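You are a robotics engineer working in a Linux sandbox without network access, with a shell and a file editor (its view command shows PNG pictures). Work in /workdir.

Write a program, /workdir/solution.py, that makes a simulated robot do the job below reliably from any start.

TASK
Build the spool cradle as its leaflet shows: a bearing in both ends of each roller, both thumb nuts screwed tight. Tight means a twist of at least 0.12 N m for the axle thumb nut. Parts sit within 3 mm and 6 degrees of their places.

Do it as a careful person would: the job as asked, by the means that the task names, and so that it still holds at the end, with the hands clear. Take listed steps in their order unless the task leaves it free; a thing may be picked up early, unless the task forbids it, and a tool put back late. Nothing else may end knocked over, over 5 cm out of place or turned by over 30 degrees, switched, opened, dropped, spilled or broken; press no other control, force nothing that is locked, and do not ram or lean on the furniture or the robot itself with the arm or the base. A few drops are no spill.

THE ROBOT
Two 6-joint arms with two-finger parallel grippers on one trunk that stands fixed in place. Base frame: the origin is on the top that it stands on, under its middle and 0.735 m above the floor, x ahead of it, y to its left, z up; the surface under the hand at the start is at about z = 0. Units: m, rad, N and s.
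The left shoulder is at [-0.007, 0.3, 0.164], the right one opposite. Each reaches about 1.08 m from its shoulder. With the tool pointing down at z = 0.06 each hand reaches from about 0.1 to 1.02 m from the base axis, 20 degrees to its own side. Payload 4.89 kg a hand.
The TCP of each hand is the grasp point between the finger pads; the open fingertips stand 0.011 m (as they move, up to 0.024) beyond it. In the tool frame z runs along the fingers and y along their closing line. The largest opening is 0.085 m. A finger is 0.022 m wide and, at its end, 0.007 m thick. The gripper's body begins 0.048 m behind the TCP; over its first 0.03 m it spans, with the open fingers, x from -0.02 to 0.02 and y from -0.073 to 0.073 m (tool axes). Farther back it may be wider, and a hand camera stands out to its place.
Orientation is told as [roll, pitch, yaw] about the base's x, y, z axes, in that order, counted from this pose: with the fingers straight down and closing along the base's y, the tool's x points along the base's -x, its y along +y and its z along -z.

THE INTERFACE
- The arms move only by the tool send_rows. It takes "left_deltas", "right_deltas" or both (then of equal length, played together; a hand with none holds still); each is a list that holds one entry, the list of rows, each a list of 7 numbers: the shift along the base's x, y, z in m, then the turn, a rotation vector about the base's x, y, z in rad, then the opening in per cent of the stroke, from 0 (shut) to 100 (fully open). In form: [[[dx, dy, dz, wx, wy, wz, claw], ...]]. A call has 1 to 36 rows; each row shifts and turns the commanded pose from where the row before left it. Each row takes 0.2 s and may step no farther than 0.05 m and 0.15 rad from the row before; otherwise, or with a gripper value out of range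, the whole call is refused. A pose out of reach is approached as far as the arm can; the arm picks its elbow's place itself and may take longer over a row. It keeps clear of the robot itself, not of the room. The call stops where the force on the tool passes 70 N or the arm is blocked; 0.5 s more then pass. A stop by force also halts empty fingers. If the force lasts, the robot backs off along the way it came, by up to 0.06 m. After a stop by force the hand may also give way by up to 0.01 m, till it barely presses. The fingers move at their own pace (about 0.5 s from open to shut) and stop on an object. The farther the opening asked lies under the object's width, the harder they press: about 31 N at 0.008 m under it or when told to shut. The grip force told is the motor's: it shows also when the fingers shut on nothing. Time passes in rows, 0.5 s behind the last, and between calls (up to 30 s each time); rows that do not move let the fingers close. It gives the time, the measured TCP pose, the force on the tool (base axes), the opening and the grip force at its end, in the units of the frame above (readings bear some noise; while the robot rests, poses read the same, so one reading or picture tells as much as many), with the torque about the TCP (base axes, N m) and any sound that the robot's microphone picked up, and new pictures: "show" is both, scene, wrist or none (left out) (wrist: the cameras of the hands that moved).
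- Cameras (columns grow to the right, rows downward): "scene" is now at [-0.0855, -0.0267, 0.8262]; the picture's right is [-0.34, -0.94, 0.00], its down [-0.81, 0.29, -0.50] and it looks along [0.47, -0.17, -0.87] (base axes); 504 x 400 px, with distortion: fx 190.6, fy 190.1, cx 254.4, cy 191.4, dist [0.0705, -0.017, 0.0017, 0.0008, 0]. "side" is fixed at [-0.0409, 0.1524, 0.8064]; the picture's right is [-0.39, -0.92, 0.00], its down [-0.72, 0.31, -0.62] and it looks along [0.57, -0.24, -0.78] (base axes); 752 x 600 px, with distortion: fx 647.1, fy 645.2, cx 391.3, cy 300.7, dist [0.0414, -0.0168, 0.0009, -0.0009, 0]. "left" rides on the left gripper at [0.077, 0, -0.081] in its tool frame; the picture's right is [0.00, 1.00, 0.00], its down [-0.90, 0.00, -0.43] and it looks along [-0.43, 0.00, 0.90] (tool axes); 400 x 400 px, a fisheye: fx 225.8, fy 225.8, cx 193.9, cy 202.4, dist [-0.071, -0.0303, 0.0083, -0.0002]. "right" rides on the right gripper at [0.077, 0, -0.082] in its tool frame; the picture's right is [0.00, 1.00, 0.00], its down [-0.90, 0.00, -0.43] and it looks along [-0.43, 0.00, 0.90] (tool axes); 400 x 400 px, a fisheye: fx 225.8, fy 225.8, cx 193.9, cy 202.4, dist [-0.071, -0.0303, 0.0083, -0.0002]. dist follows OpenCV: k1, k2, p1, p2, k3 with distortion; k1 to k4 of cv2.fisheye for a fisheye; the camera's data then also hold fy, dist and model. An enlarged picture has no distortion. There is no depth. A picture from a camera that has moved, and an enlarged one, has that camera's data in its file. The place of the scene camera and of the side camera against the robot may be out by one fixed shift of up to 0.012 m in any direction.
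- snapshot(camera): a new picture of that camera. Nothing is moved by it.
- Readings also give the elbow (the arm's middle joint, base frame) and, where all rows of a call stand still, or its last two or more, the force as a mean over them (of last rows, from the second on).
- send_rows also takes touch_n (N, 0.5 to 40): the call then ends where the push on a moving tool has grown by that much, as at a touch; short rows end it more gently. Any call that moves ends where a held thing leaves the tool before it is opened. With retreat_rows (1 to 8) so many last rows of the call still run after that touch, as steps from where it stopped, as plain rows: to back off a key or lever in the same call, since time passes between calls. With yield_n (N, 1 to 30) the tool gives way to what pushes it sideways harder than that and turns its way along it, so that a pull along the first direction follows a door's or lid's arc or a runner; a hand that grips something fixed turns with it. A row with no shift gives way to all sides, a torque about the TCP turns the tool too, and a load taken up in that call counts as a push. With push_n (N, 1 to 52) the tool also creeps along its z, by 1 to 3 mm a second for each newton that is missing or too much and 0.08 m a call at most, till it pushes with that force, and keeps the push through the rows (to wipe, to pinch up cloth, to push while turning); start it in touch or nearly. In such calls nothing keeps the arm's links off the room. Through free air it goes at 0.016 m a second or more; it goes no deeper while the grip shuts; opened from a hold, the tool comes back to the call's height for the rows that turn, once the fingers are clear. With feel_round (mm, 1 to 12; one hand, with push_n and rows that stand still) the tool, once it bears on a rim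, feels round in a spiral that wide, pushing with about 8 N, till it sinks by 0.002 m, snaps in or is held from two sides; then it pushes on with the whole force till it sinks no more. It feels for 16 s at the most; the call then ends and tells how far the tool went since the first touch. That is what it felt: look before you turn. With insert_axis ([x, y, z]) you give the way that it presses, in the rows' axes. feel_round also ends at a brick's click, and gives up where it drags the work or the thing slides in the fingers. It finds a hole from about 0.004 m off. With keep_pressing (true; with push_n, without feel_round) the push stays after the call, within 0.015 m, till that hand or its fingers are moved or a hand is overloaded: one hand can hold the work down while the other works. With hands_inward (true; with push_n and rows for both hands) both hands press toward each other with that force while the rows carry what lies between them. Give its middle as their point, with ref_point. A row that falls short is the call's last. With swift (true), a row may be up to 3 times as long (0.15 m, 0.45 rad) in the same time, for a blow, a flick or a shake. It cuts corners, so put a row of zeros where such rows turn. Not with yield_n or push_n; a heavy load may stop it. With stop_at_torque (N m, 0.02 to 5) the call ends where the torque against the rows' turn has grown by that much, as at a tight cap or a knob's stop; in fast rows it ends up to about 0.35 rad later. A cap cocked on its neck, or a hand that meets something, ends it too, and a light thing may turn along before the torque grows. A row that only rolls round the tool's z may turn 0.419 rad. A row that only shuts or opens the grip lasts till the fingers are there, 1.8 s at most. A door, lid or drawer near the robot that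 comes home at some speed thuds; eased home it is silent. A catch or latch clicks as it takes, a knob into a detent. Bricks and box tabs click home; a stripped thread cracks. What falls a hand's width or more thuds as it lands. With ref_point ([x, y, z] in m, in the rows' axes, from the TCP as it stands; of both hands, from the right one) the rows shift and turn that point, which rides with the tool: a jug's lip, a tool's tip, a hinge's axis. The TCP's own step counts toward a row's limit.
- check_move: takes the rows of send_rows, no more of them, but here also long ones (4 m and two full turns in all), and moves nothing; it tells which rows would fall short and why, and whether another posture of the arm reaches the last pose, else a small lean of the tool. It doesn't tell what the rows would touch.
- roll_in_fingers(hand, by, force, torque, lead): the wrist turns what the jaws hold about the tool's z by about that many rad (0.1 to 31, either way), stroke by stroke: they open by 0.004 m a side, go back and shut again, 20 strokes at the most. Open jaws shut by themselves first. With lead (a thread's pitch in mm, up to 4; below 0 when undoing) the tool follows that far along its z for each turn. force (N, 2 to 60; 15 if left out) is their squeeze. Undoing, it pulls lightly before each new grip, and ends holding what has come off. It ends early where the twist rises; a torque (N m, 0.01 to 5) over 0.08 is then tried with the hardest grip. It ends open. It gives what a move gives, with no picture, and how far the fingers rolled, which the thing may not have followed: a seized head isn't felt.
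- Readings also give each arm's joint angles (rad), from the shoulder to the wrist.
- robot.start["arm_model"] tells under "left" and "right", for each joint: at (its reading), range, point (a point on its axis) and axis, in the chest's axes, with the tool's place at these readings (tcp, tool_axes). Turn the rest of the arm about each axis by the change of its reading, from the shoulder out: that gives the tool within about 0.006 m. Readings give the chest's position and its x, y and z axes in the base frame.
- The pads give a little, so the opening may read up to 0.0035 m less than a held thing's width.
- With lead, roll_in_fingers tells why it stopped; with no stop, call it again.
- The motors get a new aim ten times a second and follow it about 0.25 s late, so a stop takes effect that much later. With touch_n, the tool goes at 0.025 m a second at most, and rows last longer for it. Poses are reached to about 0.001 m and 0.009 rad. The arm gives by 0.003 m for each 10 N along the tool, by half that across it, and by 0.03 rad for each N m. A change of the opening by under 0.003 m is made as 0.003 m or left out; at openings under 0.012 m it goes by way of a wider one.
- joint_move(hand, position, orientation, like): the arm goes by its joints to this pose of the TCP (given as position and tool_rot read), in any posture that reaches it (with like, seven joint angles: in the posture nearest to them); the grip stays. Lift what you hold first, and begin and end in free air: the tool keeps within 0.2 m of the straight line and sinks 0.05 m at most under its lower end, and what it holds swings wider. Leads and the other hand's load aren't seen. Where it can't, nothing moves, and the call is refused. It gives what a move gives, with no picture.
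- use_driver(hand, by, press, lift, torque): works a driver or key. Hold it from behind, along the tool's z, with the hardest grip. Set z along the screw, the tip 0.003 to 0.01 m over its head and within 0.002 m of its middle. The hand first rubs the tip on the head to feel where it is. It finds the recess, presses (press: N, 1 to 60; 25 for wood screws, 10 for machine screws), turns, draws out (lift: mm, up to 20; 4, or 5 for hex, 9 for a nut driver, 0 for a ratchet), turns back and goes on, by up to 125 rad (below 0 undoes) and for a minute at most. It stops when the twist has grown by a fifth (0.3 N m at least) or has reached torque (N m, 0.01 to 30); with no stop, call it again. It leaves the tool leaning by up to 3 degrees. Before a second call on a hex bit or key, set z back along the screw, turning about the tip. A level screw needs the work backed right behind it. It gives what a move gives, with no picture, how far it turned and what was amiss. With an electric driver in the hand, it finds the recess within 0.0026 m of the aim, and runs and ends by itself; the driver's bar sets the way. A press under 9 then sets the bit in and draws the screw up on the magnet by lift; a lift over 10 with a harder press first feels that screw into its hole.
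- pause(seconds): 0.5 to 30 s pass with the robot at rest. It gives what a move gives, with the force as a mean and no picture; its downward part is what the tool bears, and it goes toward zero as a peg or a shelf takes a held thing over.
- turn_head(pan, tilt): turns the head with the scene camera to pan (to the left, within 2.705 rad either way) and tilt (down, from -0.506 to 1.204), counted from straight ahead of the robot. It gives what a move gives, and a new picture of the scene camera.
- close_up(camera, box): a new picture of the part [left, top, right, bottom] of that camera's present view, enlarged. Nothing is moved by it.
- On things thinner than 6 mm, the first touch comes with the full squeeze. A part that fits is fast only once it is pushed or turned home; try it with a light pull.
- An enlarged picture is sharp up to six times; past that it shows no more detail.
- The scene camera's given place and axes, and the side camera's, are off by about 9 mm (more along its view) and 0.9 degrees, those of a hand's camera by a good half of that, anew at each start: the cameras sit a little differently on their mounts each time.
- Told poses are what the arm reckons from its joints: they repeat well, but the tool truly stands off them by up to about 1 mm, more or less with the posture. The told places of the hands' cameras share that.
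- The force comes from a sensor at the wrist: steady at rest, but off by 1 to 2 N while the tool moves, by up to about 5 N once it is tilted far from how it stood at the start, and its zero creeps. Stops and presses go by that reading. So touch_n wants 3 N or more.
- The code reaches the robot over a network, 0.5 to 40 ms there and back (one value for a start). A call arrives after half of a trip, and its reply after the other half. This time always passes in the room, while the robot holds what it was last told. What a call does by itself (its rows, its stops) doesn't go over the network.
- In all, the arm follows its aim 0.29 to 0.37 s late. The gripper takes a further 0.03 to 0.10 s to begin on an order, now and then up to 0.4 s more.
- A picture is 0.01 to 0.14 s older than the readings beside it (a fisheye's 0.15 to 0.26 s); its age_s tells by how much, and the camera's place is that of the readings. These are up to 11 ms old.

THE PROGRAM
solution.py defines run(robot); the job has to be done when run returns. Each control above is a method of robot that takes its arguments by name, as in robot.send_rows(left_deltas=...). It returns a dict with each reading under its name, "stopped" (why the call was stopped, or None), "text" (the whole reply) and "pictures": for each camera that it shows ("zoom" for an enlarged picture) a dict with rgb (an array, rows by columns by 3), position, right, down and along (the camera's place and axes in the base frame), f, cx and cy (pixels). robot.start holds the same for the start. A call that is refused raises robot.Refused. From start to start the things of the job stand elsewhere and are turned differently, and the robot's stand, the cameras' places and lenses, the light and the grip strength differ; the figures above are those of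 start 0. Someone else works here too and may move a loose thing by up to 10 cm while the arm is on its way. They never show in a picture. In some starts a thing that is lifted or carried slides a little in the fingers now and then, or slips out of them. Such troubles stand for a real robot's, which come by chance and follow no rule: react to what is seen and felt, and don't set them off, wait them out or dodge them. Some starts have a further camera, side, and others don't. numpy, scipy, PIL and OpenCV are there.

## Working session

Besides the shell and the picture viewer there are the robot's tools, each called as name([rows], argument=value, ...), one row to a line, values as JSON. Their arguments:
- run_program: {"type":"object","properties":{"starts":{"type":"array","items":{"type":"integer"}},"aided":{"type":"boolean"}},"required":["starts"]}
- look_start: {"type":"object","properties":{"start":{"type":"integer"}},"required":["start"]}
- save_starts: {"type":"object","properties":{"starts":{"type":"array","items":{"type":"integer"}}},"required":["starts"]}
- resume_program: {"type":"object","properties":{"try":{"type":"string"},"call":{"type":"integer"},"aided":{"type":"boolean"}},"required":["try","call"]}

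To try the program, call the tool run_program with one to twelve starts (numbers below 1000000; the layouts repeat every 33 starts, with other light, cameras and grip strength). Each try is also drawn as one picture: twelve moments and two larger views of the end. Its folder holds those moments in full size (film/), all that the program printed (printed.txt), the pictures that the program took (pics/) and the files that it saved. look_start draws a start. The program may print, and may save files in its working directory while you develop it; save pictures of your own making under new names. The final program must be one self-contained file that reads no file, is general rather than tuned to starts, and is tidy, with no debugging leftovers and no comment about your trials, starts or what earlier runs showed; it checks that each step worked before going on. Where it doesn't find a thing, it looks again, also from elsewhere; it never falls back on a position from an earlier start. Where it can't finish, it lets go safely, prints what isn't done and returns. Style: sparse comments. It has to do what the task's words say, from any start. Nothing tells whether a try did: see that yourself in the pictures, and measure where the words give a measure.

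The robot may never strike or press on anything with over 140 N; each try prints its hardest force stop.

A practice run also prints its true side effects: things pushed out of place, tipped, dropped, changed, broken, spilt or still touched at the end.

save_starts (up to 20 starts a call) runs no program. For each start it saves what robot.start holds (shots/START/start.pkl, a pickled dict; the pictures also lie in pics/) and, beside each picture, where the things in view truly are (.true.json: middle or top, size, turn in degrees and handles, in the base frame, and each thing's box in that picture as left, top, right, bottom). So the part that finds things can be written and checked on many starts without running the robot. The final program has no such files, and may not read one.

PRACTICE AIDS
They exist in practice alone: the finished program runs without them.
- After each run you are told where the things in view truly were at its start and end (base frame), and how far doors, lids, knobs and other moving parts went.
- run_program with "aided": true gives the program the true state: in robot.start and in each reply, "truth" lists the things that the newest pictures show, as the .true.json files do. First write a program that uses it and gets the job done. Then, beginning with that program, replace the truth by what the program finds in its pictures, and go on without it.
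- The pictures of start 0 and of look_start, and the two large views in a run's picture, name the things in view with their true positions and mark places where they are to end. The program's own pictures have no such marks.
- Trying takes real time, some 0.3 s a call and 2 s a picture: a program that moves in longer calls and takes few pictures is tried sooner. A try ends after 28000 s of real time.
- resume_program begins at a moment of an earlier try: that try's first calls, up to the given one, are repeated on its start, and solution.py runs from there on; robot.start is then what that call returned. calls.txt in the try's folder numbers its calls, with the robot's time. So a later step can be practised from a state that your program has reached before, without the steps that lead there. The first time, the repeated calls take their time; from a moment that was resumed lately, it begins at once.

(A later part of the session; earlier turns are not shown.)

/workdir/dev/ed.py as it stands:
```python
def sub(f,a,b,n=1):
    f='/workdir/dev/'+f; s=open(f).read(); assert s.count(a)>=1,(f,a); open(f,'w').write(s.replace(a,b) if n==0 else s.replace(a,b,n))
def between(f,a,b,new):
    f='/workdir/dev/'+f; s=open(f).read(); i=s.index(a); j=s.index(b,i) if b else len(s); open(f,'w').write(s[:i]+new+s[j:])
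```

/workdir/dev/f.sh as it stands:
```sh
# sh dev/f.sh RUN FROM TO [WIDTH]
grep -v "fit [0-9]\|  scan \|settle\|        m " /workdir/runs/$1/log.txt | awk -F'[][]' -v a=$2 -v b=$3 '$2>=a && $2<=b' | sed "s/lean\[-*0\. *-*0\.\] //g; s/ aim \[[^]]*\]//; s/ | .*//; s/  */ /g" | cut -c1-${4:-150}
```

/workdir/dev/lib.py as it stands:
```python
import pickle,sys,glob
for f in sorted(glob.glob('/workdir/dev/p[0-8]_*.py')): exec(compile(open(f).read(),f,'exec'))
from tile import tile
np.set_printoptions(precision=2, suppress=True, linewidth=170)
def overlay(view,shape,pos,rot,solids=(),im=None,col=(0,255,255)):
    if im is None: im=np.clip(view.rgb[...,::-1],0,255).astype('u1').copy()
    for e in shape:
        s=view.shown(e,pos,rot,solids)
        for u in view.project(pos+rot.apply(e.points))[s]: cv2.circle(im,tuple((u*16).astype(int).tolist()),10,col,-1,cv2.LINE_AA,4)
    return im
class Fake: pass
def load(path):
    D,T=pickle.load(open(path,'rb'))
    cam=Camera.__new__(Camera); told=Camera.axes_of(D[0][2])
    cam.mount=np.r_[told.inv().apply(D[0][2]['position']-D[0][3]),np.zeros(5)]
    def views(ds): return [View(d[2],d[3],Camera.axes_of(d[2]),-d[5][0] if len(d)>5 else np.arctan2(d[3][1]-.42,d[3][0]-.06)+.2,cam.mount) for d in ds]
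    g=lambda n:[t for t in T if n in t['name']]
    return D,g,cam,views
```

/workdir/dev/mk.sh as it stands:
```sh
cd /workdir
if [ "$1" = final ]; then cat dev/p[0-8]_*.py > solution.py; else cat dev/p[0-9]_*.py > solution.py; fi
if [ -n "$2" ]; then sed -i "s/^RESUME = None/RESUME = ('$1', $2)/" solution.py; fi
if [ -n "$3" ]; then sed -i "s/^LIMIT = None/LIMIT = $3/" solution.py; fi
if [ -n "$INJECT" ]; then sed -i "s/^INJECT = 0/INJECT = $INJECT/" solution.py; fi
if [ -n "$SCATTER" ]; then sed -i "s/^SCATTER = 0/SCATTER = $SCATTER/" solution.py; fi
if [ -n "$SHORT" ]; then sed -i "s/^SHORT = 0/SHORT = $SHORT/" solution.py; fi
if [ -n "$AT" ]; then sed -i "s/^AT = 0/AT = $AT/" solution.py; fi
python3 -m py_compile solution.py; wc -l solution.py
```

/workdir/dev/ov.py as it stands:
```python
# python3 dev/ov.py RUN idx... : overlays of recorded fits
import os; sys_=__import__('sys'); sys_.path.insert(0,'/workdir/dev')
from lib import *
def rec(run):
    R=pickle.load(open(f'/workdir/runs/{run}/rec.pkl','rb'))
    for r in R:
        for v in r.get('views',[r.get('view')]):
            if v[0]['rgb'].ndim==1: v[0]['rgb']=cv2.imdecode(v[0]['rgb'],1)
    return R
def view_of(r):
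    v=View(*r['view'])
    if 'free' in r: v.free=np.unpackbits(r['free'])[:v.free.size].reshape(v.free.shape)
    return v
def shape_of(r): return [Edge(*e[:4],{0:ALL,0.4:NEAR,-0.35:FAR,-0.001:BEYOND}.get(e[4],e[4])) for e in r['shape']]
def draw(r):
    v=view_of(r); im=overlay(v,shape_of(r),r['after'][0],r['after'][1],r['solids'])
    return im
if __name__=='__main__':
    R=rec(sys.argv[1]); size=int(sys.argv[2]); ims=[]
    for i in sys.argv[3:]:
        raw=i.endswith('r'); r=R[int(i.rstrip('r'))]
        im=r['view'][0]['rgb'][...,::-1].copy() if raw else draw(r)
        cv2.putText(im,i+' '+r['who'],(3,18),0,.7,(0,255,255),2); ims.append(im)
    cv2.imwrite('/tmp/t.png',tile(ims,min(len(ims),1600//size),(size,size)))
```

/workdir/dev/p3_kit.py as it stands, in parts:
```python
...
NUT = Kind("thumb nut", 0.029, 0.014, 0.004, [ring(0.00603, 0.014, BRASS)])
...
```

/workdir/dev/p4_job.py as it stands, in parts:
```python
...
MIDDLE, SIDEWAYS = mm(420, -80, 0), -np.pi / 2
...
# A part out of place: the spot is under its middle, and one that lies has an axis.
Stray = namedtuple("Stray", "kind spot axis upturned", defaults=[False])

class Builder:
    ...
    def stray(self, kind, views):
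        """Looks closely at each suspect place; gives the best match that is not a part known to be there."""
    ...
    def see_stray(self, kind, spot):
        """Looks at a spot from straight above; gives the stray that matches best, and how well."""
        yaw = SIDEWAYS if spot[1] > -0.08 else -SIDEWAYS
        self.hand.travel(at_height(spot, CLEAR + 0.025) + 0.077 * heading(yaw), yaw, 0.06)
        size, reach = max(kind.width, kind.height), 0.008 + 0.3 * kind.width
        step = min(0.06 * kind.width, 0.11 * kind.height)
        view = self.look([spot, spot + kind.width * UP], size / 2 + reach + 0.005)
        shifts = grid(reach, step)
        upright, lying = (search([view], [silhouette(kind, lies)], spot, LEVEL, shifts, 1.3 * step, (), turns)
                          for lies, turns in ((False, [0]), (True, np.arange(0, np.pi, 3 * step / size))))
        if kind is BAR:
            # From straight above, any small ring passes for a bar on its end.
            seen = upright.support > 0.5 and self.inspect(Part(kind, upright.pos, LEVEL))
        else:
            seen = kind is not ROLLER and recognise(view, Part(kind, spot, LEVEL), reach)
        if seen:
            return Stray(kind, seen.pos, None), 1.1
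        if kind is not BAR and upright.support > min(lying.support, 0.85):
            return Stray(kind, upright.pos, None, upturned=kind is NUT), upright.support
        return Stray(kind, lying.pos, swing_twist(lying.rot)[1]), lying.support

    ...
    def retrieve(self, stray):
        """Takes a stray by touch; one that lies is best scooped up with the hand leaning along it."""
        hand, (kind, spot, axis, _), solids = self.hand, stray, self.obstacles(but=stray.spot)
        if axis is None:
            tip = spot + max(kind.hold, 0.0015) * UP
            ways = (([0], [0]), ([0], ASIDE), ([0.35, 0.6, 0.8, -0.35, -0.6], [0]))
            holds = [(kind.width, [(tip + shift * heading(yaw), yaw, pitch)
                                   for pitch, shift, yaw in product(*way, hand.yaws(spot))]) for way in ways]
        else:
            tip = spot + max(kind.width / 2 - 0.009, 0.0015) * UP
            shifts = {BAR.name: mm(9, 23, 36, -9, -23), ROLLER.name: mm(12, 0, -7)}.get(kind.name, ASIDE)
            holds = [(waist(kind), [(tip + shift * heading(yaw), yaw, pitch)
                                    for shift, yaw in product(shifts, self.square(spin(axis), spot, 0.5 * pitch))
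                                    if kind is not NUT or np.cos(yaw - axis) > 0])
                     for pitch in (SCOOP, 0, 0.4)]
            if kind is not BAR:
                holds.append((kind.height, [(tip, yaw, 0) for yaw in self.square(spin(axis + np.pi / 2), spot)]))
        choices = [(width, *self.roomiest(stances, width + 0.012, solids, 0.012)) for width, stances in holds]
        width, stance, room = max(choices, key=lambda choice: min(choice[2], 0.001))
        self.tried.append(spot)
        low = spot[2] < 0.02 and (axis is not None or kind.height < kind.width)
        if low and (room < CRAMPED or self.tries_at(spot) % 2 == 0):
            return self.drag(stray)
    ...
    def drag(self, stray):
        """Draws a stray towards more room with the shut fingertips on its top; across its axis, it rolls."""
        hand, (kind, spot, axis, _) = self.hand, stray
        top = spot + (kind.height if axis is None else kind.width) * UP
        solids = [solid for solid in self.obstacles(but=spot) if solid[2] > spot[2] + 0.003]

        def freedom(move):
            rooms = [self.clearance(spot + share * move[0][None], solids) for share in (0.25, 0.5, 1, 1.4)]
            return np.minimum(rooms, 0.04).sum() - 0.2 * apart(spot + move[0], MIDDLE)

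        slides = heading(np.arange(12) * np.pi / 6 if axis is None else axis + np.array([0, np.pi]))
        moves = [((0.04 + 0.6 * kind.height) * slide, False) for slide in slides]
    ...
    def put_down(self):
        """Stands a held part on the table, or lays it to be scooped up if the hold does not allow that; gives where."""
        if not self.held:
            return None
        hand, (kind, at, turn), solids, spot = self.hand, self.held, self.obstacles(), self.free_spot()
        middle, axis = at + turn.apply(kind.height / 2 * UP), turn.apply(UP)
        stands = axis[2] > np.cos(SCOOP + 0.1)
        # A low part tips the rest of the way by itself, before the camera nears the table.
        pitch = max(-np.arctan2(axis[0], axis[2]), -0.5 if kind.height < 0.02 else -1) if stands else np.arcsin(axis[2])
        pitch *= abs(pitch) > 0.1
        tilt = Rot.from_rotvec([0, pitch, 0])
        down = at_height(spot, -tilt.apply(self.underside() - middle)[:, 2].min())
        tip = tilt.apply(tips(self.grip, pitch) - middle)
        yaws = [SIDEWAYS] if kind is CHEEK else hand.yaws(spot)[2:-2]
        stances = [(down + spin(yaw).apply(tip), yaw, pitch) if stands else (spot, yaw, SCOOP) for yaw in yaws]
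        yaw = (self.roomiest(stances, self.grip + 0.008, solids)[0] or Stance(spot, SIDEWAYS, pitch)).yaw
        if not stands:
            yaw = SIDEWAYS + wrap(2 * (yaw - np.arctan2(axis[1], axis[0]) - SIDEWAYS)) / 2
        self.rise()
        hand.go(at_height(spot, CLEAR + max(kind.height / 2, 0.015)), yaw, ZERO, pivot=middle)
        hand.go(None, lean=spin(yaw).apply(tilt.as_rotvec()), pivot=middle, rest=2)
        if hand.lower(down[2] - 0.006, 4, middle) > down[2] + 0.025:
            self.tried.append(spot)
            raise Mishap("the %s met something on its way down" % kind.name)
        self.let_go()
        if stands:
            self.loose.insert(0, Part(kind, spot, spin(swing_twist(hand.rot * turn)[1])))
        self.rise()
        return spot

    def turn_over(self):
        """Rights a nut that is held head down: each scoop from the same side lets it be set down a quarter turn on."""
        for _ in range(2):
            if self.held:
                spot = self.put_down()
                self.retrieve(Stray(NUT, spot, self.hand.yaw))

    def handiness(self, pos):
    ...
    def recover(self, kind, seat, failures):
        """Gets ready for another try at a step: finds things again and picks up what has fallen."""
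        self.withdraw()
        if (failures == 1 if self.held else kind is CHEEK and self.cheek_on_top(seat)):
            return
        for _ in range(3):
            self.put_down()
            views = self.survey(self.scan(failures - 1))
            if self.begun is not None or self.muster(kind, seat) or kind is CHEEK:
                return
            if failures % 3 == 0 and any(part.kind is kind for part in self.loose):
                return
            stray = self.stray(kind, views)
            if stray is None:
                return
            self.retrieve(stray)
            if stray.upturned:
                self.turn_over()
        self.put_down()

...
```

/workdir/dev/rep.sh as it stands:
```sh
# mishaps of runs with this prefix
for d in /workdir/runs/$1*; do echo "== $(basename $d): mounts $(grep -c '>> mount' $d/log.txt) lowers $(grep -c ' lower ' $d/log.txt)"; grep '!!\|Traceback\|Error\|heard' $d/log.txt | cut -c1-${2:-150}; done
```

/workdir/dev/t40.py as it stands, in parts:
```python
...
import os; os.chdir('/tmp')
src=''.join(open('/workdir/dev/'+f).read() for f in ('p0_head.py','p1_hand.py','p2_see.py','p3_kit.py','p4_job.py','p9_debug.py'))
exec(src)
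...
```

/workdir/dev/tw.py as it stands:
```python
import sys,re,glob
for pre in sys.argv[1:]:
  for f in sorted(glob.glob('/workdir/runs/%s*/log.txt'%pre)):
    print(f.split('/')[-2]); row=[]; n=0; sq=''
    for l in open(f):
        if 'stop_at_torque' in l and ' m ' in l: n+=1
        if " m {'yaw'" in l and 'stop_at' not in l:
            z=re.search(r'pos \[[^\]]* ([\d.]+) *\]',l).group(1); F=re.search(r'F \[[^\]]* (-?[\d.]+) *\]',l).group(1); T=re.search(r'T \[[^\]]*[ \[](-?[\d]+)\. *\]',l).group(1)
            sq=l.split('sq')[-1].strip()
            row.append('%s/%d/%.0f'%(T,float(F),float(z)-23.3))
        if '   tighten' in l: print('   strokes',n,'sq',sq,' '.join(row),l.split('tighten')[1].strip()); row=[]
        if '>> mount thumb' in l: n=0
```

```bash
cd /workdir/dev; cat > /tmp/e.py <<'EOF'
from ed import *
sub('p4_job.py', '''Stray = namedtuple("Stray", "kind spot axis upturned", defaults=[False])''', '''Stray = namedtuple("Stray", "kind spot axis")''')
sub('p4_job.py', '''            return Stray(kind, upright.pos, None, upturned=kind is NUT), upright.support
''', '''            # A nut that shows no brass is on its head; stood up like a lying part, it topples onto its foot.
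            return Stray(kind, upright.pos, SIDEWAYS if kind is NUT and not spot[2] else None), upright.support
''')
sub('p4_job.py', '''(kind, spot, axis, _), solids =''', '''(kind, spot, axis), solids =''')
sub('p4_job.py', '''        hand, (kind, spot, axis, _) = self.hand, stray
''', '''        hand, (kind, spot, axis) = self.hand, stray
''')
sub('p4_job.py', '''0.5 * pitch))
                                    if kind is not NUT or np.cos(yaw - axis) > 0])
''', '''0.5 * pitch))])
''')
sub('p4_job.py', '''        """Stands a held part on the table, or lays it to be scooped up if the hold does not allow that; gives where."""
        if not self.held:
            return None
''', '''        """Stands a held part on the table; if the hold does not allow it, lays it to be scooped up."""
        if not self.held:
            return
''')
sub('p4_job.py', '''        return spot

    def turn_over(self):
        """Rights a nut that is held head down: each scoop from the same side lets it be set down a quarter turn on."""
        for _ in range(2):
            if self.held:
                spot = self.put_down()
                self.retrieve(Stray(NUT, spot, self.hand.yaw))
''', '')
sub('p4_job.py', '''            if stray.upturned:
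                self.turn_over()
''', '')
EOF
PYTHONPATH=. python3 /tmp/e.py; cd ..; awk 'length>120' dev/p[0-4]_*.py; diff <(sed -n '/def put_down/,/def handiness/p' dev/p4_job.py) <(sed -n '/def put_down/,/def handiness\|# ---/p' dev/old_4_job_v11.txt) | head -20; AT=682 sh dev/mk.sh 069_start231 669
```

```text
2c2
<         """Stands a held part on the table; if the hold does not allow it, lays it to be scooped up."""
---
>         """Stands a held part where the table is freest; if the hold does not allow it, lays it to be scooped up."""
5c5,11
<         hand, (kind, at, turn), solids, spot = self.hand, self.held, self.obstacles(), self.free_spot()
---
>         hand, (kind, at, turn), solids = self.hand, self.held, self.obstacles()
> 
>         def freedom(spot):
>             room = min(0.09, *(apart(spot, centre) - radius - 0.4 * top for centre, radius, top in solids))
>             return room - 0.03 * apart(spot, hand.pos)
> 
>         spot = max((mm(x, y, 0) for x in range(220, 561, 20) for y in range(-160, 21, 20)), key=freedom)
23d28
<             self.tried.append(spot)
30c35
<     def handiness(self, pos):
---
>     # ------------------------------------------------ fitting
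1723 solution.py
```

resume_program(try="069_start231", call=682, aided=true)

```text
start 231: the program ran to its end; ended at 1629 s after 173 calls; force stops 0; side effects: none; picture: runs/071_start231/film.png
truly, at the start (base frame, m): cradle frame middle [0.33, -0.197, 0.055], turned 162.0 degrees; sealed roller bearing middle [0.678, -0.029, 0.015], turned 169.0 degrees; sealed roller bearing middle [0.637, -0.021, 0.015], turned 169.0 degrees; sealed roller bearing middle [0.67, -0.07, 0.015], turned 169.0 degrees; sealed roller bearing middle [0.629, -0.062, 0.015], turned 169.0 degrees; flanged roller middle [0.272, -0.082, 0.036], turned -114.0 degrees; axle spacer middle [0.483, -0.078, 0.004], turned 151.0 degrees; brace bar middle [0.659, -0.125, 0.051], turned 169.0 degrees; flanged roller middle [0.544, -0.19, 0.036], turned 123.0 degrees; axle spacer middle [0.187, -0.104, 0.004], turned 37.0 degrees; brace bar middle [0.618, -0.117, 0.051], turned 169.0 degrees; cradle cheek middle [0.339, 0.022, 0.004], turned -13.0 degrees; axle thumb nut middle [0.517, 0.023, 0.007], turned -107.0 degrees; axle thumb nut middle [0.255, -0.28, 0.007], turned 3.0 degrees; spool cradle leaflet middle [0.546, -0.414, 0.133], turned -170.0 degrees; bearing rack middle [0.648, -0.073, 0.011], turned 169.0 degrees
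truly, at the end (base frame, m): cradle frame middle [0.275, -0.212, 0.055], turned 161.0 degrees; flanged roller middle [0.314, -0.236, 0.047], turned -88.0 degrees; brace bar middle [0.294, -0.203, 0.054], turned -124.0 degrees; flanged roller middle [0.231, -0.207, 0.047], turned 58.0 degrees; axle spacer middle [0.314, -0.236, 0.087], turned -145.0 degrees; brace bar middle [0.266, -0.193, 0.054], turned 12.0 degrees; cradle cheek middle [0.275, -0.212, 0.095], turned 161.0 degrees; axle thumb nut middle [0.231, -0.207, 0.107], turned -107.0 degrees; axle thumb nut middle [0.314, -0.236, 0.107], turned -120.0 degrees; spool cradle leaflet middle [0.546, -0.414, 0.133], turned -170.0 degrees; bearing rack middle [0.648, -0.073, 0.011], turned 169.0 degrees
The spool cradle is built.
```

```bash
cd /workdir; sh dev/f.sh 071_start231 700 790 170 | grep -v "roomiest\|suspects" | head -30
```

```text
[701] lower 0.1040 4 [ 0. 0. -23.7] -> 0.1045 pos [ 313.3 -236.1 128.2] F [ 0. -0.2 -0.2] open 11.3 
[702] feel_seat thumb nut [-44. 10. 99.] -> None 
[702] muster thumb nut [-44. 10. 99.] -> False 
[705] see_stray thumb nut [334. -40. 0.] -> [(thumb nut [335.8 -39.8 0. ] -1.5708), 0.9787] 
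[705] stray thumb nut [6] -> (thumb nut [335.8 -39.8 0. ] -1.5708) 
[705] >> retrieve (thumb nut [335.8 -39.8 0. ] -1.5708)
[707] lower 0.0055 5 [ 0. 0. -23.3] -> 0.0060 pos [335.8 -40. 29.3] F [-0.2 0. -0.3] open 41.2 
[708] grasp (thumb nut [335.8 -32.8 14.5] lean[90. 0.] yaw-90.0) 0.0290 -> None open 29.2
[708] >> put_down
[712] lower 0.0085 4 [ -0.2 0. -14.9] -> 0.0144 pos [ 420. -101. 29.3] F [0.1 0. 0.1] open 29.2 stopped in row
[728] TRUTH 
[728] survey [6] -> [6] (frame [ 277.7 -203.6 0. ] yaw155.3)(rack [644. -72. 0.] yaw168.0)thumb nut[ 419. -100.]
[733] see_frame -1.5708 0.1530 -> None (frame [ 277.9 -208.3 0. ] yaw155.3)
[735] lower 0.1040 4 [ 0. 0. -23.7] -> 0.1042 pos [ 313.7 -236.4 127.9] F [ 0.2 -0.3 -0.1] open 11.3 
[736] feel_seat thumb nut [-44. 10. 99.] -> None 
[736] muster thumb nut [-44. 10. 99.] -> False 
[739] see_stray thumb nut [ 418. -100. 0.] -> [(thumb nut [ 419.8 -101.3 0. ] -1.5708), 0.9786] 
[739] stray thumb nut [6] -> (thumb nut [ 419.8 -101.3 0. ] -1.5708) 
[739] >> retrieve (thumb nut [ 419.8 -101.3 0. ] -1.5708)
[742] lower 0.0055 5 [ 10. 0. -23.3] -> 0.0048 pos [ 420. -111.5 28.2] F [-0.3 0.1 -0.1] open 41.2 
[743] grasp (thumb nut [419.8 -94.3 14.5] lean[90. 0.] yaw-90.0) 0.0290 -> None open 29.2
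[743] >> put_down
[747] lower 0.0056 4 [ 2.6 0. -16.9] -> 0.0184 pos [501.1 -30.4 32. ] F [-1. -0.2 0.9] open 29.2 stopped in row
[763] TRUTH nut[ 234 -200 107]/0 nut[502 -26 7]/0
[763] survey [6] -> [6] (frame [ 277.9 -203.3 0. ] yaw149.6)(rack [644. -72. 0.] yaw168.0)thumb nut[502. -24.] bearing[ 192. -215.]
[765] muster thumb nut [-44. 10. 99.] -> True 
[765] >> mount thumb nut [-44. 10. 99.]
[769] lower 0.0040 5 [ 0. 0. -23.3] -> 0.0041 pos [502.5 -25.9 27.4] F [ 0.3 -0.1 -0.2] open 40.7 
[772] grasp (thumb nut [502.3 -25.6 0. ] yaw0.0) 0.0290 -> None open 28.8
[774] carry [ 310.8 -234.2 99. ] -1.5078 -> None pos [ 385.5 -153.2 54.3] F [-0.1 0.1 -0.4] open 28.8 
```

```bash
cd /workdir; sh dev/mk.sh; grep -n "^RESUME\|^INJECT\|^SCATTER\|^SHORT\|^LIMIT\|^AT" solution.py; for n in 1_hand 2_see 3_kit 4_job; do cp dev/p$n.py dev/old_${n}_v12.txt; done
```

```text
1723 solution.py
1629:INJECT = 0
1630:LIMIT = None
1636:RESUME = None
1637:AT = 0
1675:SCATTER = 0
1676:SHORT = 0
```

run_program(starts=[54,80,81,45,46,49,50,52], aided=true)

```text
start 54: the program ran to its end; ended at 999 s after 534 calls; force stops 0; side effects: none; picture: runs/072_start54/film.png
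truly, at the start (base frame, m): cradle frame middle [0.421, -0.134, 0.055], turned -144.0 degrees; sealed roller bearing middle [0.58, -0.053, 0.015], turned -145.0 degrees; sealed roller bearing middle [0.545, -0.077, 0.015], turned -145.0 degrees; sealed roller bearing middle [0.604, -0.087, 0.015], turned -145.0 degrees; sealed roller bearing middle [0.569, -0.111, 0.015], turned -145.0 degrees; flanged roller middle [0.118, -0.077, 0.036], turned 168.0 degrees; axle spacer middle [0.165, -0.106, 0.004], turned -154.0 degrees; brace bar middle [0.636, -0.133, 0.051], turned -145.0 degrees; flanged roller middle [0.312, -0.023, 0.036], turned -58.0 degrees; axle spacer middle [0.391, -0.013, 0.004], turned -12.0 degrees; brace bar middle [0.602, -0.157, 0.051], turned -145.0 degrees; cradle cheek middle [0.512, 0.032, 0.004], turned 6.0 degrees; axle thumb nut middle [0.317, 0.047, 0.007], turned -29.0 degrees; axle thumb nut middle [0.224, -0.207, 0.007], turned 168.0 degrees; spool cradle leaflet middle [0.531, -0.402, 0.133], turned 180.0 degrees; bearing rack middle [0.591, -0.105, 0.011], turned -145.0 degrees
truly, at the end (base frame, m): cradle frame middle [0.424, -0.136, 0.055], turned -142.0 degrees; sealed roller bearing middle [0.465, -0.117, 0.08], turned -137.0 degrees; sealed roller bearing middle [0.395, -0.171, 0.08], turned -146.0 degrees; sealed roller bearing middle [0.465, -0.117, 0.015], turned -106.0 degrees; sealed roller bearing middle [0.395, -0.171, 0.015], turned -141.0 degrees; flanged roller middle [0.396, -0.171, 0.047], turned 174.0 degrees; axle spacer middle [0.465, -0.118, 0.087], turned -82.0 degrees; brace bar middle [0.427, -0.115, 0.054], turned 162.0 degrees; flanged roller middle [0.465, -0.117, 0.047], turned 23.0 degrees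; axle spacer middle [0.396, -0.171, 0.087], turned -8.0 degrees; brace bar middle [0.403, -0.133, 0.054], turned -123.0 degrees; cradle cheek middle [0.424, -0.136, 0.095], turned -142.0 degrees; axle thumb nut middle [0.395, -0.171, 0.107], turned -23.0 degrees; axle thumb nut middle [0.465, -0.117, 0.107], turned 176.0 degrees; bearing rack middle [0.591, -0.105, 0.011], turned -145.0 degrees; spool cradle leaflet middle [0.531, -0.402, 0.133], turned 180.0 degrees
The spool cradle is built.

start 80: the program ran to its end; ended at 1056 s after 541 calls; force stops 0; side effects: none; picture: runs/072_start80/film.png
truly, at the start (base frame, m): cradle frame middle [0.133, -0.149, 0.055], turned -117.0 degrees; sealed roller bearing middle [0.611, 0.038, 0.015], turned -153.0 degrees; sealed roller bearing middle [0.574, 0.019, 0.015], turned -153.0 degrees; sealed roller bearing middle [0.631, 0.001, 0.015], turned -153.0 degrees; sealed roller bearing middle [0.593, -0.018, 0.015], turned -153.0 degrees; flanged roller middle [0.418, -0.128, 0.036], turned 34.0 degrees; axle spacer middle [0.217, 0.011, 0.004], turned 35.0 degrees; brace bar middle [0.656, -0.049, 0.051], turned -153.0 degrees; flanged roller middle [0.344, -0.156, 0.036], turned 118.0 degrees; axle spacer middle [0.151, 0.082, 0.004], turned 79.0 degrees; brace bar middle [0.619, -0.068, 0.051], turned -153.0 degrees; cradle cheek middle [0.395, 0.055, 0.004], turned -178.0 degrees; axle thumb nut middle [0.489, -0.037, 0.007], turned 6.0 degrees; axle thumb nut middle [0.306, -0.02, 0.007], turned 67.0 degrees; spool cradle leaflet middle [0.494, -0.38, 0.133], turned 173.0 degrees; square fan middle [0.85, -0.195, 0.005], turned 175.0 degrees
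truly, at the end (base frame, m): cradle frame middle [0.265, -0.126, 0.055], turned -116.0 degrees; sealed roller bearing middle [0.294, -0.091, 0.08], turned -165.0 degrees; sealed roller bearing middle [0.255, -0.17, 0.08], turned -124.0 degrees; sealed roller bearing middle [0.294, -0.091, 0.015], turned 179.0 degrees; sealed roller bearing middle [0.255, -0.17, 0.015], turned 131.0 degrees; flanged roller middle [0.255, -0.17, 0.047], turned 36.0 degrees; axle spacer middle [0.255, -0.17, 0.087], turned 33.0 degrees; brace bar middle [0.259, -0.105, 0.054], turned 166.0 degrees; flanged roller middle [0.294, -0.091, 0.047], turned 59.0 degrees; axle spacer middle [0.294, -0.091, 0.087], turned 139.0 degrees; brace bar middle [0.245, -0.132, 0.054], turned -87.0 degrees; cradle cheek middle [0.265, -0.126, 0.095], turned -116.0 degrees; axle thumb nut middle [0.255, -0.17, 0.107], turned 13.0 degrees; axle thumb nut middle [0.294, -0.091, 0.107], turned -59.0 degrees; spool cradle leaflet middle [0.494, -0.38, 0.133], turned 173.0 degrees; green grease pot middle [0.055, 0.135, 0.03], turned 90.0 degrees
The spool cradle is built.

start 81: the program ran to its end; ended at 1040 s after 537 calls; force stops 0; side effects: none; picture: runs/072_start81/film.png
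truly, at the start (base frame, m): cradle frame middle [0.608, -0.235, 0.055], turned -179.0 degrees; sealed roller bearing middle [0.646, 0.002, 0.015], turned 178.0 degrees; sealed roller bearing middle [0.604, 0.004, 0.015], turned 178.0 degrees; sealed roller bearing middle [0.644, -0.04, 0.015], turned 178.0 degrees; sealed roller bearing middle [0.602, -0.038, 0.015], turned 178.0 degrees; flanged roller middle [0.282, -0.071, 0.036], turned 170.0 degrees; axle spacer middle [0.269, -0.139, 0.004], turned 99.0 degrees; brace bar middle [0.642, -0.096, 0.051], turned 178.0 degrees; flanged roller middle [0.184, -0.084, 0.036], turned -97.0 degrees; axle spacer middle [0.42, -0.154, 0.004], turned 7.0 degrees; brace bar middle [0.6, -0.094, 0.051], turned 178.0 degrees; cradle cheek middle [0.438, -0.037, 0.004], turned -21.0 degrees; axle thumb nut middle [0.243, 0.047, 0.007], turned -99.0 degrees; axle thumb nut middle [0.311, -0.21, 0.007], turned 81.0 degrees; spool cradle leaflet middle [0.514, -0.415, 0.133], turned -180.0 degrees; bearing rack middle [0.623, -0.046, 0.011], turned 178.0 degrees
truly, at the end (base frame, m): cradle frame middle [0.509, -0.204, 0.055], turned -170.0 degrees; sealed roller bearing middle [0.554, -0.206, 0.08], turned -122.0 degrees; sealed roller bearing middle [0.467, -0.221, 0.08], turned 120.0 degrees; sealed roller bearing middle [0.554, -0.206, 0.015], turned 154.0 degrees; sealed roller bearing middle [0.467, -0.221, 0.015], turned 122.0 degrees; flanged roller middle [0.554, -0.206, 0.047], turned -131.0 degrees; axle spacer middle [0.467, -0.222, 0.087], turned 80.0 degrees; brace bar middle [0.521, -0.187, 0.054], turned 100.0 degrees; flanged roller middle [0.467, -0.221, 0.047], turned -135.0 degrees; axle spacer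 middle [0.554, -0.207, 0.087], turned 61.0 degrees; brace bar middle [0.491, -0.192, 0.054], turned 42.0 degrees; cradle cheek middle [0.508, -0.204, 0.095], turned -170.0 degrees; axle thumb nut middle [0.467, -0.221, 0.107], turned -93.0 degrees; axle thumb nut middle [0.554, -0.206, 0.107], turned 88.0 degrees; spool cradle leaflet middle [0.514, -0.415, 0.133], turned -180.0 degrees; bearing rack middle [0.623, -0.046, 0.011], turned 178.0 degrees
The spool cradle is built.

start 45: the program ran to its end; ended at 1034 s after 553 calls; force stops 0; side effects: none; picture: runs/072_start45/film.png
truly, at the start (base frame, m): cradle frame middle [0.528, -0.076, 0.055], turned -104.0 degrees; sealed roller bearing middle [0.705, -0.028, 0.015], turned 167.0 degrees; sealed roller bearing middle [0.664, -0.018, 0.015], turned 167.0 degrees; sealed roller bearing middle [0.695, -0.069, 0.015], turned 167.0 degrees; sealed roller bearing middle [0.655, -0.059, 0.015], turned 167.0 degrees; flanged roller middle [0.252, 0.028, 0.036], turned -81.0 degrees; axle spacer middle [0.525, 0.056, 0.004], turned -151.0 degrees; brace bar middle [0.683, -0.123, 0.051], turned 167.0 degrees; flanged roller middle [0.432, -0.166, 0.036], turned 145.0 degrees; axle spacer middle [0.521, 0.024, 0.004], turned -75.0 degrees; brace bar middle [0.642, -0.114, 0.051], turned 167.0 degrees; cradle cheek middle [0.345, -0.048, 0.004], turned -78.0 degrees; axle thumb nut middle [0.63, 0.085, 0.007], turned -141.0 degrees; axle thumb nut middle [0.307, 0.098, 0.007], turned 59.0 degrees; spool cradle leaflet middle [0.463, -0.366, 0.133], turned -169.0 degrees; bearing rack middle [0.673, -0.071, 0.011], turned 167.0 degrees
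truly, at the end (base frame, m): cradle frame middle [0.533, -0.069, 0.055], turned -101.0 degrees; sealed roller bearing middle [0.551, -0.028, 0.079], turned 103.0 degrees; sealed roller bearing middle [0.534, -0.114, 0.079], turned 124.0 degrees; sealed roller bearing middle [0.551, -0.028, 0.015], turned 109.0 degrees; sealed roller bearing middle [0.534, -0.114, 0.015], turned 130.0 degrees; flanged roller middle [0.552, -0.028, 0.047], turned -123.0 degrees; axle spacer middle [0.552, -0.028, 0.087], turned -174.0 degrees; brace bar middle [0.521, -0.052, 0.054], turned 150.0 degrees; flanged roller middle [0.534, -0.115, 0.047], turned 170.0 degrees; axle spacer middle [0.534, -0.115, 0.087], turned -83.0 degrees; brace bar middle [0.515, -0.081, 0.054], turned 104.0 degrees; cradle cheek middle [0.532, -0.069, 0.094], turned -101.0 degrees; axle thumb nut middle [0.534, -0.114, 0.107], turned -141.0 degrees; axle thumb nut middle [0.551, -0.028, 0.107], turned 55.0 degrees; bearing rack middle [0.673, -0.071, 0.011], turned 167.0 degrees; spool cradle leaflet middle [0.463, -0.366, 0.133], turned -169.0 degrees
The spool cradle is built.

start 46: the program ran to its end; ended at 1017 s after 523 calls; force stops 0; side effects: none; picture: runs/072_start46/film.png
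truly, at the start (base frame, m): cradle frame middle [0.381, -0.111, 0.055], turned -103.0 degrees; sealed roller bearing middle [0.596, 0.042, 0.015], turned -172.0 degrees; sealed roller bearing middle [0.554, 0.036, 0.015], turned -172.0 degrees; sealed roller bearing middle [0.602, 0.0, 0.015], turned -172.0 degrees; sealed roller bearing middle [0.56, -0.005, 0.015], turned -172.0 degrees; flanged roller middle [0.276, -0.085, 0.036], turned 145.0 degrees; axle spacer middle [0.551, -0.155, 0.004], turned 1.0 degrees; brace bar middle [0.61, -0.055, 0.051], turned -172.0 degrees; flanged roller middle [0.467, -0.067, 0.036], turned 47.0 degrees; axle spacer middle [0.261, -0.137, 0.004], turned -33.0 degrees; brace bar middle [0.568, -0.061, 0.051], turned -172.0 degrees; cradle cheek middle [0.4, 0.054, 0.004], turned 83.0 degrees; axle thumb nut middle [0.286, -0.013, 0.007], turned 136.0 degrees; axle thumb nut middle [0.215, 0.09, 0.007], turned 98.0 degrees; spool cradle leaflet middle [0.418, -0.336, 0.133], turned -173.0 degrees; square fan middle [0.85, -0.195, 0.005], turned 175.0 degrees
truly, at the end (base frame, m): cradle frame middle [0.383, -0.11, 0.055], turned -103.0 degrees; sealed roller bearing middle [0.402, -0.069, 0.079], turned -160.0 degrees; sealed roller bearing middle [0.383, -0.155, 0.08], turned -135.0 degrees; sealed roller bearing middle [0.402, -0.07, 0.014], turned 158.0 degrees; sealed roller bearing middle [0.383, -0.155, 0.015], turned -176.0 degrees; flanged roller middle [0.383, -0.155, 0.047], turned 163.0 degrees; axle spacer middle [0.383, -0.155, 0.087], turned -8.0 degrees; brace bar middle [0.371, -0.092, 0.054], turned 173.0 degrees; flanged roller middle [0.402, -0.07, 0.047], turned 43.0 degrees; axle spacer middle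 [0.402, -0.069, 0.087], turned -53.0 degrees; brace bar middle [0.365, -0.121, 0.054], turned -83.0 degrees; cradle cheek middle [0.382, -0.11, 0.095], turned -103.0 degrees; axle thumb nut middle [0.383, -0.155, 0.107], turned 134.0 degrees; axle thumb nut middle [0.402, -0.069, 0.107], turned 108.0 degrees; spool cradle leaflet middle [0.418, -0.336, 0.133], turned -173.0 degrees; bearing rack middle [0.582, -0.009, 0.011], turned -172.0 degrees
The spool cradle is built.

start 49: the program ran to its end; ended at 1017 s after 521 calls; force stops 0; side effects: none; picture: runs/072_start49/film.png
truly, at the start (base frame, m): cradle frame middle [0.528, -0.129, 0.055], turned 14.0 degrees; sealed roller bearing middle [0.741, 0.049, 0.015], turned 146.0 degrees; sealed roller bearing middle [0.706, 0.072, 0.015], turned 146.0 degrees; sealed roller bearing middle [0.717, 0.014, 0.015], turned 146.0 degrees; sealed roller bearing middle [0.682, 0.037, 0.015], turned 146.0 degrees; flanged roller middle [0.543, 0.015, 0.036], turned -53.0 degrees; axle spacer middle [0.287, -0.026, 0.004], turned -92.0 degrees; brace bar middle [0.686, -0.033, 0.051], turned 146.0 degrees; flanged roller middle [0.299, -0.124, 0.036], turned -91.0 degrees; axle spacer middle [0.24, -0.021, 0.004], turned -75.0 degrees; brace bar middle [0.651, -0.009, 0.051], turned 146.0 degrees; cradle cheek middle [0.432, 0.014, 0.004], turned 173.0 degrees; axle thumb nut middle [0.381, 0.096, 0.007], turned 41.0 degrees; axle thumb nut middle [0.386, -0.098, 0.007], turned 52.0 degrees; spool cradle leaflet middle [0.592, -0.346, 0.133], turned 165.0 degrees; square fan middle [0.9, -0.195, 0.005], turned 175.0 degrees
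truly, at the end (base frame, m): cradle frame middle [0.534, -0.128, 0.055], turned 20.0 degrees; sealed roller bearing middle [0.489, -0.134, 0.08], turned 130.0 degrees; sealed roller bearing middle [0.572, -0.104, 0.08], turned 69.0 degrees; sealed roller bearing middle [0.49, -0.134, 0.015], turned -115.0 degrees; sealed roller bearing middle [0.572, -0.104, 0.015], turned 136.0 degrees; flanged roller middle [0.489, -0.134, 0.047], turned 1.0 degrees; axle spacer middle [0.489, -0.134, 0.087], turned -47.0 degrees; brace bar middle [0.525, -0.147, 0.054], turned 62.0 degrees; flanged roller middle [0.572, -0.104, 0.047], turned -110.0 degrees; axle spacer middle [0.572, -0.103, 0.087], turned -111.0 degrees; brace bar middle [0.553, -0.137, 0.054], turned 50.0 degrees; cradle cheek middle [0.534, -0.128, 0.095], turned 20.0 degrees; axle thumb nut middle [0.489, -0.134, 0.107], turned 50.0 degrees; axle thumb nut middle [0.572, -0.104, 0.107], turned 41.0 degrees; spool cradle leaflet middle [0.592, -0.346, 0.133], turned 165.0 degrees; bearing rack middle [0.696, 0.02, 0.011], turned 146.0 degrees
The spool cradle is built.

start 50: the program ran to its end; ended at 1058 s after 554 calls; force stops 0; side effects: none; picture: runs/072_start50/film.png
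truly, at the start (base frame, m): cradle frame middle [0.422, -0.146, 0.055], turned 155.0 degrees; sealed roller bearing middle [0.639, -0.027, 0.015], turned -155.0 degrees; sealed roller bearing middle [0.601, -0.045, 0.015], turned -155.0 degrees; sealed roller bearing middle [0.657, -0.065, 0.015], turned -155.0 degrees; sealed roller bearing middle [0.619, -0.083, 0.015], turned -155.0 degrees; flanged roller middle [0.28, -0.067, 0.036], turned -62.0 degrees; axle spacer middle [0.309, -0.23, 0.004], turned -107.0 degrees; brace bar middle [0.68, -0.116, 0.051], turned -155.0 degrees; flanged roller middle [0.37, -0.237, 0.036], turned 83.0 degrees; axle spacer middle [0.573, -0.19, 0.004], turned 53.0 degrees; brace bar middle [0.642, -0.134, 0.051], turned -155.0 degrees; cradle cheek middle [0.508, -0.007, 0.004], turned -73.0 degrees; axle thumb nut middle [0.208, -0.081, 0.007], turned -144.0 degrees; axle thumb nut middle [0.529, -0.161, 0.007], turned 153.0 degrees; spool cradle leaflet middle [0.458, -0.424, 0.133], turned -173.0 degrees; bearing rack middle [0.641, -0.081, 0.011], turned -155.0 degrees
truly, at the end (base frame, m): cradle frame middle [0.422, -0.15, 0.055], turned 160.0 degrees; sealed roller bearing middle [0.46, -0.174, 0.08], turned -151.0 degrees; sealed roller bearing middle [0.378, -0.144, 0.08], turned 176.0 degrees; sealed roller bearing middle [0.46, -0.174, 0.015], turned 177.0 degrees; sealed roller bearing middle [0.378, -0.144, 0.015], turned 160.0 degrees; flanged roller middle [0.46, -0.174, 0.047], turned -39.0 degrees; axle spacer middle [0.377, -0.144, 0.087], turned -151.0 degrees; brace bar middle [0.441, -0.141, 0.054], turned -88.0 degrees; flanged roller middle [0.378, -0.144, 0.047], turned 35.0 degrees; axle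 spacer middle [0.46, -0.174, 0.087], turned 36.0 degrees; brace bar middle [0.413, -0.13, 0.054], turned -178.0 degrees; cradle cheek middle [0.422, -0.149, 0.095], turned 160.0 degrees; axle thumb nut middle [0.378, -0.144, 0.107], turned -140.0 degrees; axle thumb nut middle [0.46, -0.174, 0.107], turned 173.0 degrees; spool cradle leaflet middle [0.458, -0.424, 0.133], turned -173.0 degrees; bearing rack middle [0.641, -0.081, 0.011], turned -155.0 degrees
The spool cradle is built.

start 52: the program ran to its end; ended at 1059 s after 556 calls; force stops 0; side effects: none; picture: runs/072_start52/film.png
truly, at the start (base frame, m): cradle frame middle [0.458, -0.107, 0.055], turned -10.0 degrees; sealed roller bearing middle [0.727, 0.039, 0.015], turned 165.0 degrees; sealed roller bearing middle [0.686, 0.049, 0.015], turned 165.0 degrees; sealed roller bearing middle [0.716, -0.002, 0.015], turned 165.0 degrees; sealed roller bearing middle [0.676, 0.009, 0.015], turned 165.0 degrees; flanged roller middle [0.622, -0.156, 0.036], turned 71.0 degrees; axle spacer middle [0.211, 0.039, 0.004], turned 139.0 degrees; brace bar middle [0.702, -0.056, 0.051], turned 165.0 degrees; flanged roller middle [0.281, -0.178, 0.036], turned 140.0 degrees; axle spacer middle [0.501, -0.17, 0.004], turned -31.0 degrees; brace bar middle [0.662, -0.046, 0.051], turned 165.0 degrees; cradle cheek middle [0.474, 0.059, 0.004], turned -172.0 degrees; axle thumb nut middle [0.196, -0.061, 0.007], turned 82.0 degrees; axle thumb nut middle [0.297, 0.071, 0.007], turned 115.0 degrees; spool cradle leaflet middle [0.451, -0.37, 0.133], turned 169.0 degrees; bearing rack middle [0.694, -0.003, 0.011], turned 165.0 degrees
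truly, at the end (base frame, m): cradle frame middle [0.463, -0.106, 0.055], turned -5.0 degrees; sealed roller bearing middle [0.42, -0.092, 0.08], turned 137.0 degrees; sealed roller bearing middle [0.507, -0.1, 0.08], turned 80.0 degrees; sealed roller bearing middle [0.42, -0.092, 0.015], turned -125.0 degrees; sealed roller bearing middle [0.507, -0.1, 0.015], turned 94.0 degrees; flanged roller middle [0.508, -0.1, 0.047], turned 27.0 degrees; axle spacer middle [0.507, -0.099, 0.087], turned 118.0 degrees; brace bar middle [0.446, -0.119, 0.054], turned -115.0 degrees; flanged roller middle [0.42, -0.091, 0.047], turned 175.0 degrees; axle spacer middle [0.42, -0.091, 0.087], turned 178.0 degrees; brace bar middle [0.476, -0.122, 0.054], turned 36.0 degrees; cradle cheek middle [0.463, -0.106, 0.095], turned -5.0 degrees; axle thumb nut middle [0.507, -0.1, 0.107], turned 81.0 degrees; axle thumb nut middle [0.42, -0.092, 0.107], turned 127.0 degrees; spool cradle leaflet middle [0.451, -0.37, 0.133], turned 169.0 degrees; bearing rack middle [0.694, -0.003, 0.011], turned 165.0 degrees
The spool cradle is built.
```

```bash
cd /workdir; sh dev/rep.sh 072 170 | sed 's/ aim .*//'; python3 dev/tw.py 072 | cut -c1-160
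```

```text
== 072_start45: mounts 15 lowers 36
[426] !! the thumb nut is not between the fingers pos [307.5  97.2  27.7]
[447] !! the thumb nut is not between the fingers pos [264.9  59.5  27.7]
== 072_start46: mounts 13 lowers 39
== 072_start49: mounts 13 lowers 34
== 072_start50: mounts 14 lowers 37
[289] !! the spacer did not go into its place pos [ 379.2 -139.9  123.8]
== 072_start52: mounts 13 lowers 34
== 072_start54: mounts 13 lowers 34
== 072_start80: mounts 13 lowers 36
== 072_start81: mounts 13 lowers 36
072_start45
   strokes 9 sq 38.3 190/20/105 220/19/105 230/19/105 220/19/104 220/18/104 320/18/104 0.0225 0.1005 -> 0.2308
   strokes 9 sq 38.0 250/22/104 210/20/104 230/20/104 350/20/104 0.0300 0.1005 -> 0.2333
072_start46
   strokes 9 sq 33.8 130/23/104 150/21/104 170/22/104 170/21/104 180/21/104 200/21/104 220/21/103 -0.0112 0.1005 -> 0.2112
   strokes 9 sq 33.9 -150/18/102 100/17/101 120/17/101 140/18/101 170/15/101 180/15/100 200/15/100 -0.0263 0.1005 -> 0.1896
072_start49
   strokes 9 sq 39.9 90/19/104 180/19/103 170/19/103 210/18/103 230/19/103 230/19/103 0.0125 0.1005 -> 0.2108
   strokes 9 sq 39.7 150/21/105 190/21/105 220/19/104 230/19/104 230/19/104 0.0088 0.1005 -> 0.2179
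072_start50
   strokes 9 sq 35.5 20/19/102 -80/16/101 160/16/100 180/14/101 200/15/100 220/15/100 200/14/100 0.0163 0.1005 -> 0.1837
   strokes 9 sq 35.7 190/20/104 220/19/104 240/18/104 240/18/104 0.0212 0.1005 -> 0.2121
072_start52
   strokes 9 sq 31.6 180/21/104 200/21/104 190/19/103 -0.0225 0.1005 -> 0.2125
   strokes 9 sq 32.0 30/18/103 50/17/102 -50/15/101 100/15/100 -0.0175 0.1005 -> 0.0383
   strokes 10 sq 31.3 140/19/104 110/17/103 110/15/103 -160/12/101 100/12/101 110/12/100 -0.0178 0.1005 -> 0.1378
   strokes 10 sq 31.5 150/19/104 150/19/103 140/17/102 20/15/102 90/13/101 60/12/100 -0.0190 0.1005 -> 0.1657
   strokes 10 sq 31.6 150/21/104 160/18/104 180/18/103 190/17/103 190/16/102 60/13/101 130/12/100 40/11/100 -0.0200 0.1005 -> 0.2067
072_start54
   strokes 9 sq 37.3 110/20/103 140/20/103 170/19/102 180/18/102 120/19/102 220/18/102 230/19/102 220/18/102 270/15/102 0.0212 0.1005 -> 0.2188
   strokes 9 sq 36.7 200/21/104 200/22/104 230/21/104 240/19/104 270/19/104 0.0175 0.1005 -> 0.2292
072_start80
   strokes 9 sq 35.2 140/24/103 140/24/103 170/22/103 190/21/103 130/22/103 240/22/102 220/21/102 -0.0175 0.1005 -> 0.2142
   strokes 9 sq 34.6 -100/22/102 -80/19/101 140/18/101 150/17/101 120/16/101 200/16/101 210/16/101 180/16/100 210/16/100 -0.0050 0.1005 -> 0.2050
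072_start81
   strokes 9 sq 34.1 200/20/104 210/20/104 230/20/104 230/21/104 240/20/104 320/18/103 0.0250 0.1005 -> 0.2383
   strokes 9 sq 33.2 230/20/104 230/20/104 240/20/104 0.0200 0.1005 -> 0.2133
```

```bash
cd /workdir; sh dev/f.sh 072_start45 420 475 150 | grep -v "roomiest" | head -24; sh dev/f.sh 072_start50 280 325 150 | grep -v "roomiest" | head -16; sh dev/mk.sh final; cp solution.py dev/final_v12.txt; awk 'length>120' solution.py; grep -n "truth\|pickle\|open(" solution.py
```

```text
[420] lower 0.1100 4 [ 0. 0. -23.7] -> 0.1136 pos [ 529.9 -113.7 137.3] F [-0.4 -0.1 0.3] open 15.6 stopped in row
[421] >> mount thumb nut [-44. 10. 99.]
[425] lower 0.0040 5 [ 0. 0. -23.3] -> 0.0044 pos [307.5 97.2 27.7] F [-1.2 -0.2 -0.7] open 41.6 
[426] !! the thumb nut is not between the fingers pos [307.5 97.2 27.7] F [-1.2 -0.2 -0.7] open 41.6 
[426] >> recover thumb nut [-44. 10. 99.] 1
[427] >> put_down
[440] TRUTH nut[ 530 -114 107]/0 nut[265 59 7]/0
[440] survey [6] -> [6] (frame [530.7 -69. 0. ] yaw-104.3)(rack [670. -70. 0.] yaw168.0)thumb nut[263. 60.] bearing[175. 82.] bearing[174. 99.]
[442] muster thumb nut [-44. 10. 99.] -> True 
[442] >> mount thumb nut [-44. 10. 99.]
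[446] lower 0.0040 5 [ 0. 0. -23.3] -> 0.0044 pos [264.9 59.5 27.7] F [-1.1 -0.6 -0.3] open 40.8 
[447] !! the thumb nut is not between the fingers pos [264.9 59.5 27.7] F [-1.1 -0.6 -0.3] open 40.8 
[447] >> recover thumb nut [-44. 10. 99.] 2
[448] >> put_down
[461] TRUTH nut[ 530 -114 107]/0 nut[265 59 7]/0
[461] survey [6] -> [6] (frame [530.7 -69. 0. ] yaw-98.5)(rack [670. -70. 0.] yaw168.0)thumb nut[263. 60.] bearing[175. 83.]
[463] muster thumb nut [-44. 10. 99.] -> True 
[463] >> mount thumb nut [-44. 10. 99.]
[467] lower 0.0040 5 [ 0. 0. -23.3] -> 0.0048 pos [265.5 59.2 28.1] F [-1.2 -0.5 -0.3] open 41.2 
[470] grasp (thumb nut [265.1 59. 0. ] yaw0.0) 0.0290 -> None open 29.2
[472] carry [547.1 -27. 99. ] -1.5577 -> None pos [423.3 11.1 54. ] F [-1. -0.1 -0.8] open 29.2 
[475] see_frame -1.5577 0.1550 -> None (frame [530.2 -69.4 0. ] yaw-103.8)
[280] grasp (spacer [ 308.8 -230.2 0. ] yaw0.0) 0.0140 -> None open 13.7
[282] carry [ 378.8 -138.9 83. ] -2.3854 -> None pos [ 343.1 -185.2 51.8] F [ 0.4 -0.6 -0.1] open 13.7 
[285] see_frame -2.3854 0.1535 -> None (frame [ 423.3 -148.6 0. ] yaw155.5)
[287] see_held -> None (spacer [ 0.1 0. -25.5] yaw86.4) open 13.7
[289] lower 0.0790 8 [ 0.1 0. -25.5] -> 0.0983 pos [ 379.2 -139.9 123.8] F [ 0.7 -0.6 0.3] open 13.7 stopped in row
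[289] !! the spacer did not go into its place pos [ 379.2 -139.9 123.8] F [ 0.7 -0.6 0.3] open 13.7 stopped in row
[289] >> recover spacer [44. 10. 83.] 1
[290] >> mount spacer [44. 10. 83.]
[292] see_frame -2.3856 0.1535 -> None (frame [ 423.6 -148.6 0. ] yaw155.5)
[294] see_held -> None (spacer [ 0.1 0. -25.4] yaw86.4) open 13.7
[296] lower 0.0790 8 [ 0.1 0. -25.4] -> 0.0831 pos [ 379.4 -139.1 108.5] F [ 1.1 -0.3 0.7] open 13.7 stopped in row
[299] >> mount spacer [-44. 10. 83.]
[303] lower 0.0015 5 [ 0. 0. -23.7] -> 0.0021 pos [ 573.9 -189.8 25.8] F [ 0.5 -0.3 0.6] open 25.6 
[306] grasp (spacer [ 573.2 -189.7 0. ] yaw0.0) 0.0140 -> None open 12.1
[308] carry [ 459.5 -175.9 83. ] -1.5496 -> None pos [ 561.8 -187.6 51.2] F [ 0.6 -0.4 -0.3] open 12.1 
[311] see_frame -1.5496 0.1533 -> None (frame [ 423.4 -148.6 0. ] yaw155.6)
1541 solution.py
```

```bash
cd /workdir; grep "fit [0-9]* recognise" runs/072_start45/log.txt | tail -8 | cut -c1-120; python3 dev/ov.py 072_start45 380 $(grep "fit [0-9]* recognise" runs/072_start45/log.txt | tail -7 | awk '{print $3}' | tr '\n' ' ')
```

```text
[423]      fit 98 recognise moved [0.2 0.1 0. ] [0. 0. 0.] support 1.00 
[426]      fit 99 recognise moved [0. 0. 0.] [0. 0. 0.] support 0.00 
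[442]      fit 101 recognise moved [ 0.  -0.1  0. ] [0. 0. 0.] support 1.00 
[444]      fit 102 recognise moved [0.1 0.2 0. ] [0. 0. 0.] support 1.00 
[447]      fit 103 recognise moved [-0.2 -0.   0. ] [0. 0. 0.] support 0.58 
[463]      fit 105 recognise moved [-0.1  0.   0. ] [0. 0. 0.] support 1.00 
[465]      fit 106 recognise moved [0.2 0.  0. ] [0. 0. 0.] support 1.00 
[468]      fit 107 recognise moved [-0.2  0.1  0. ] [0. 0. 0.] support 0.58 
```

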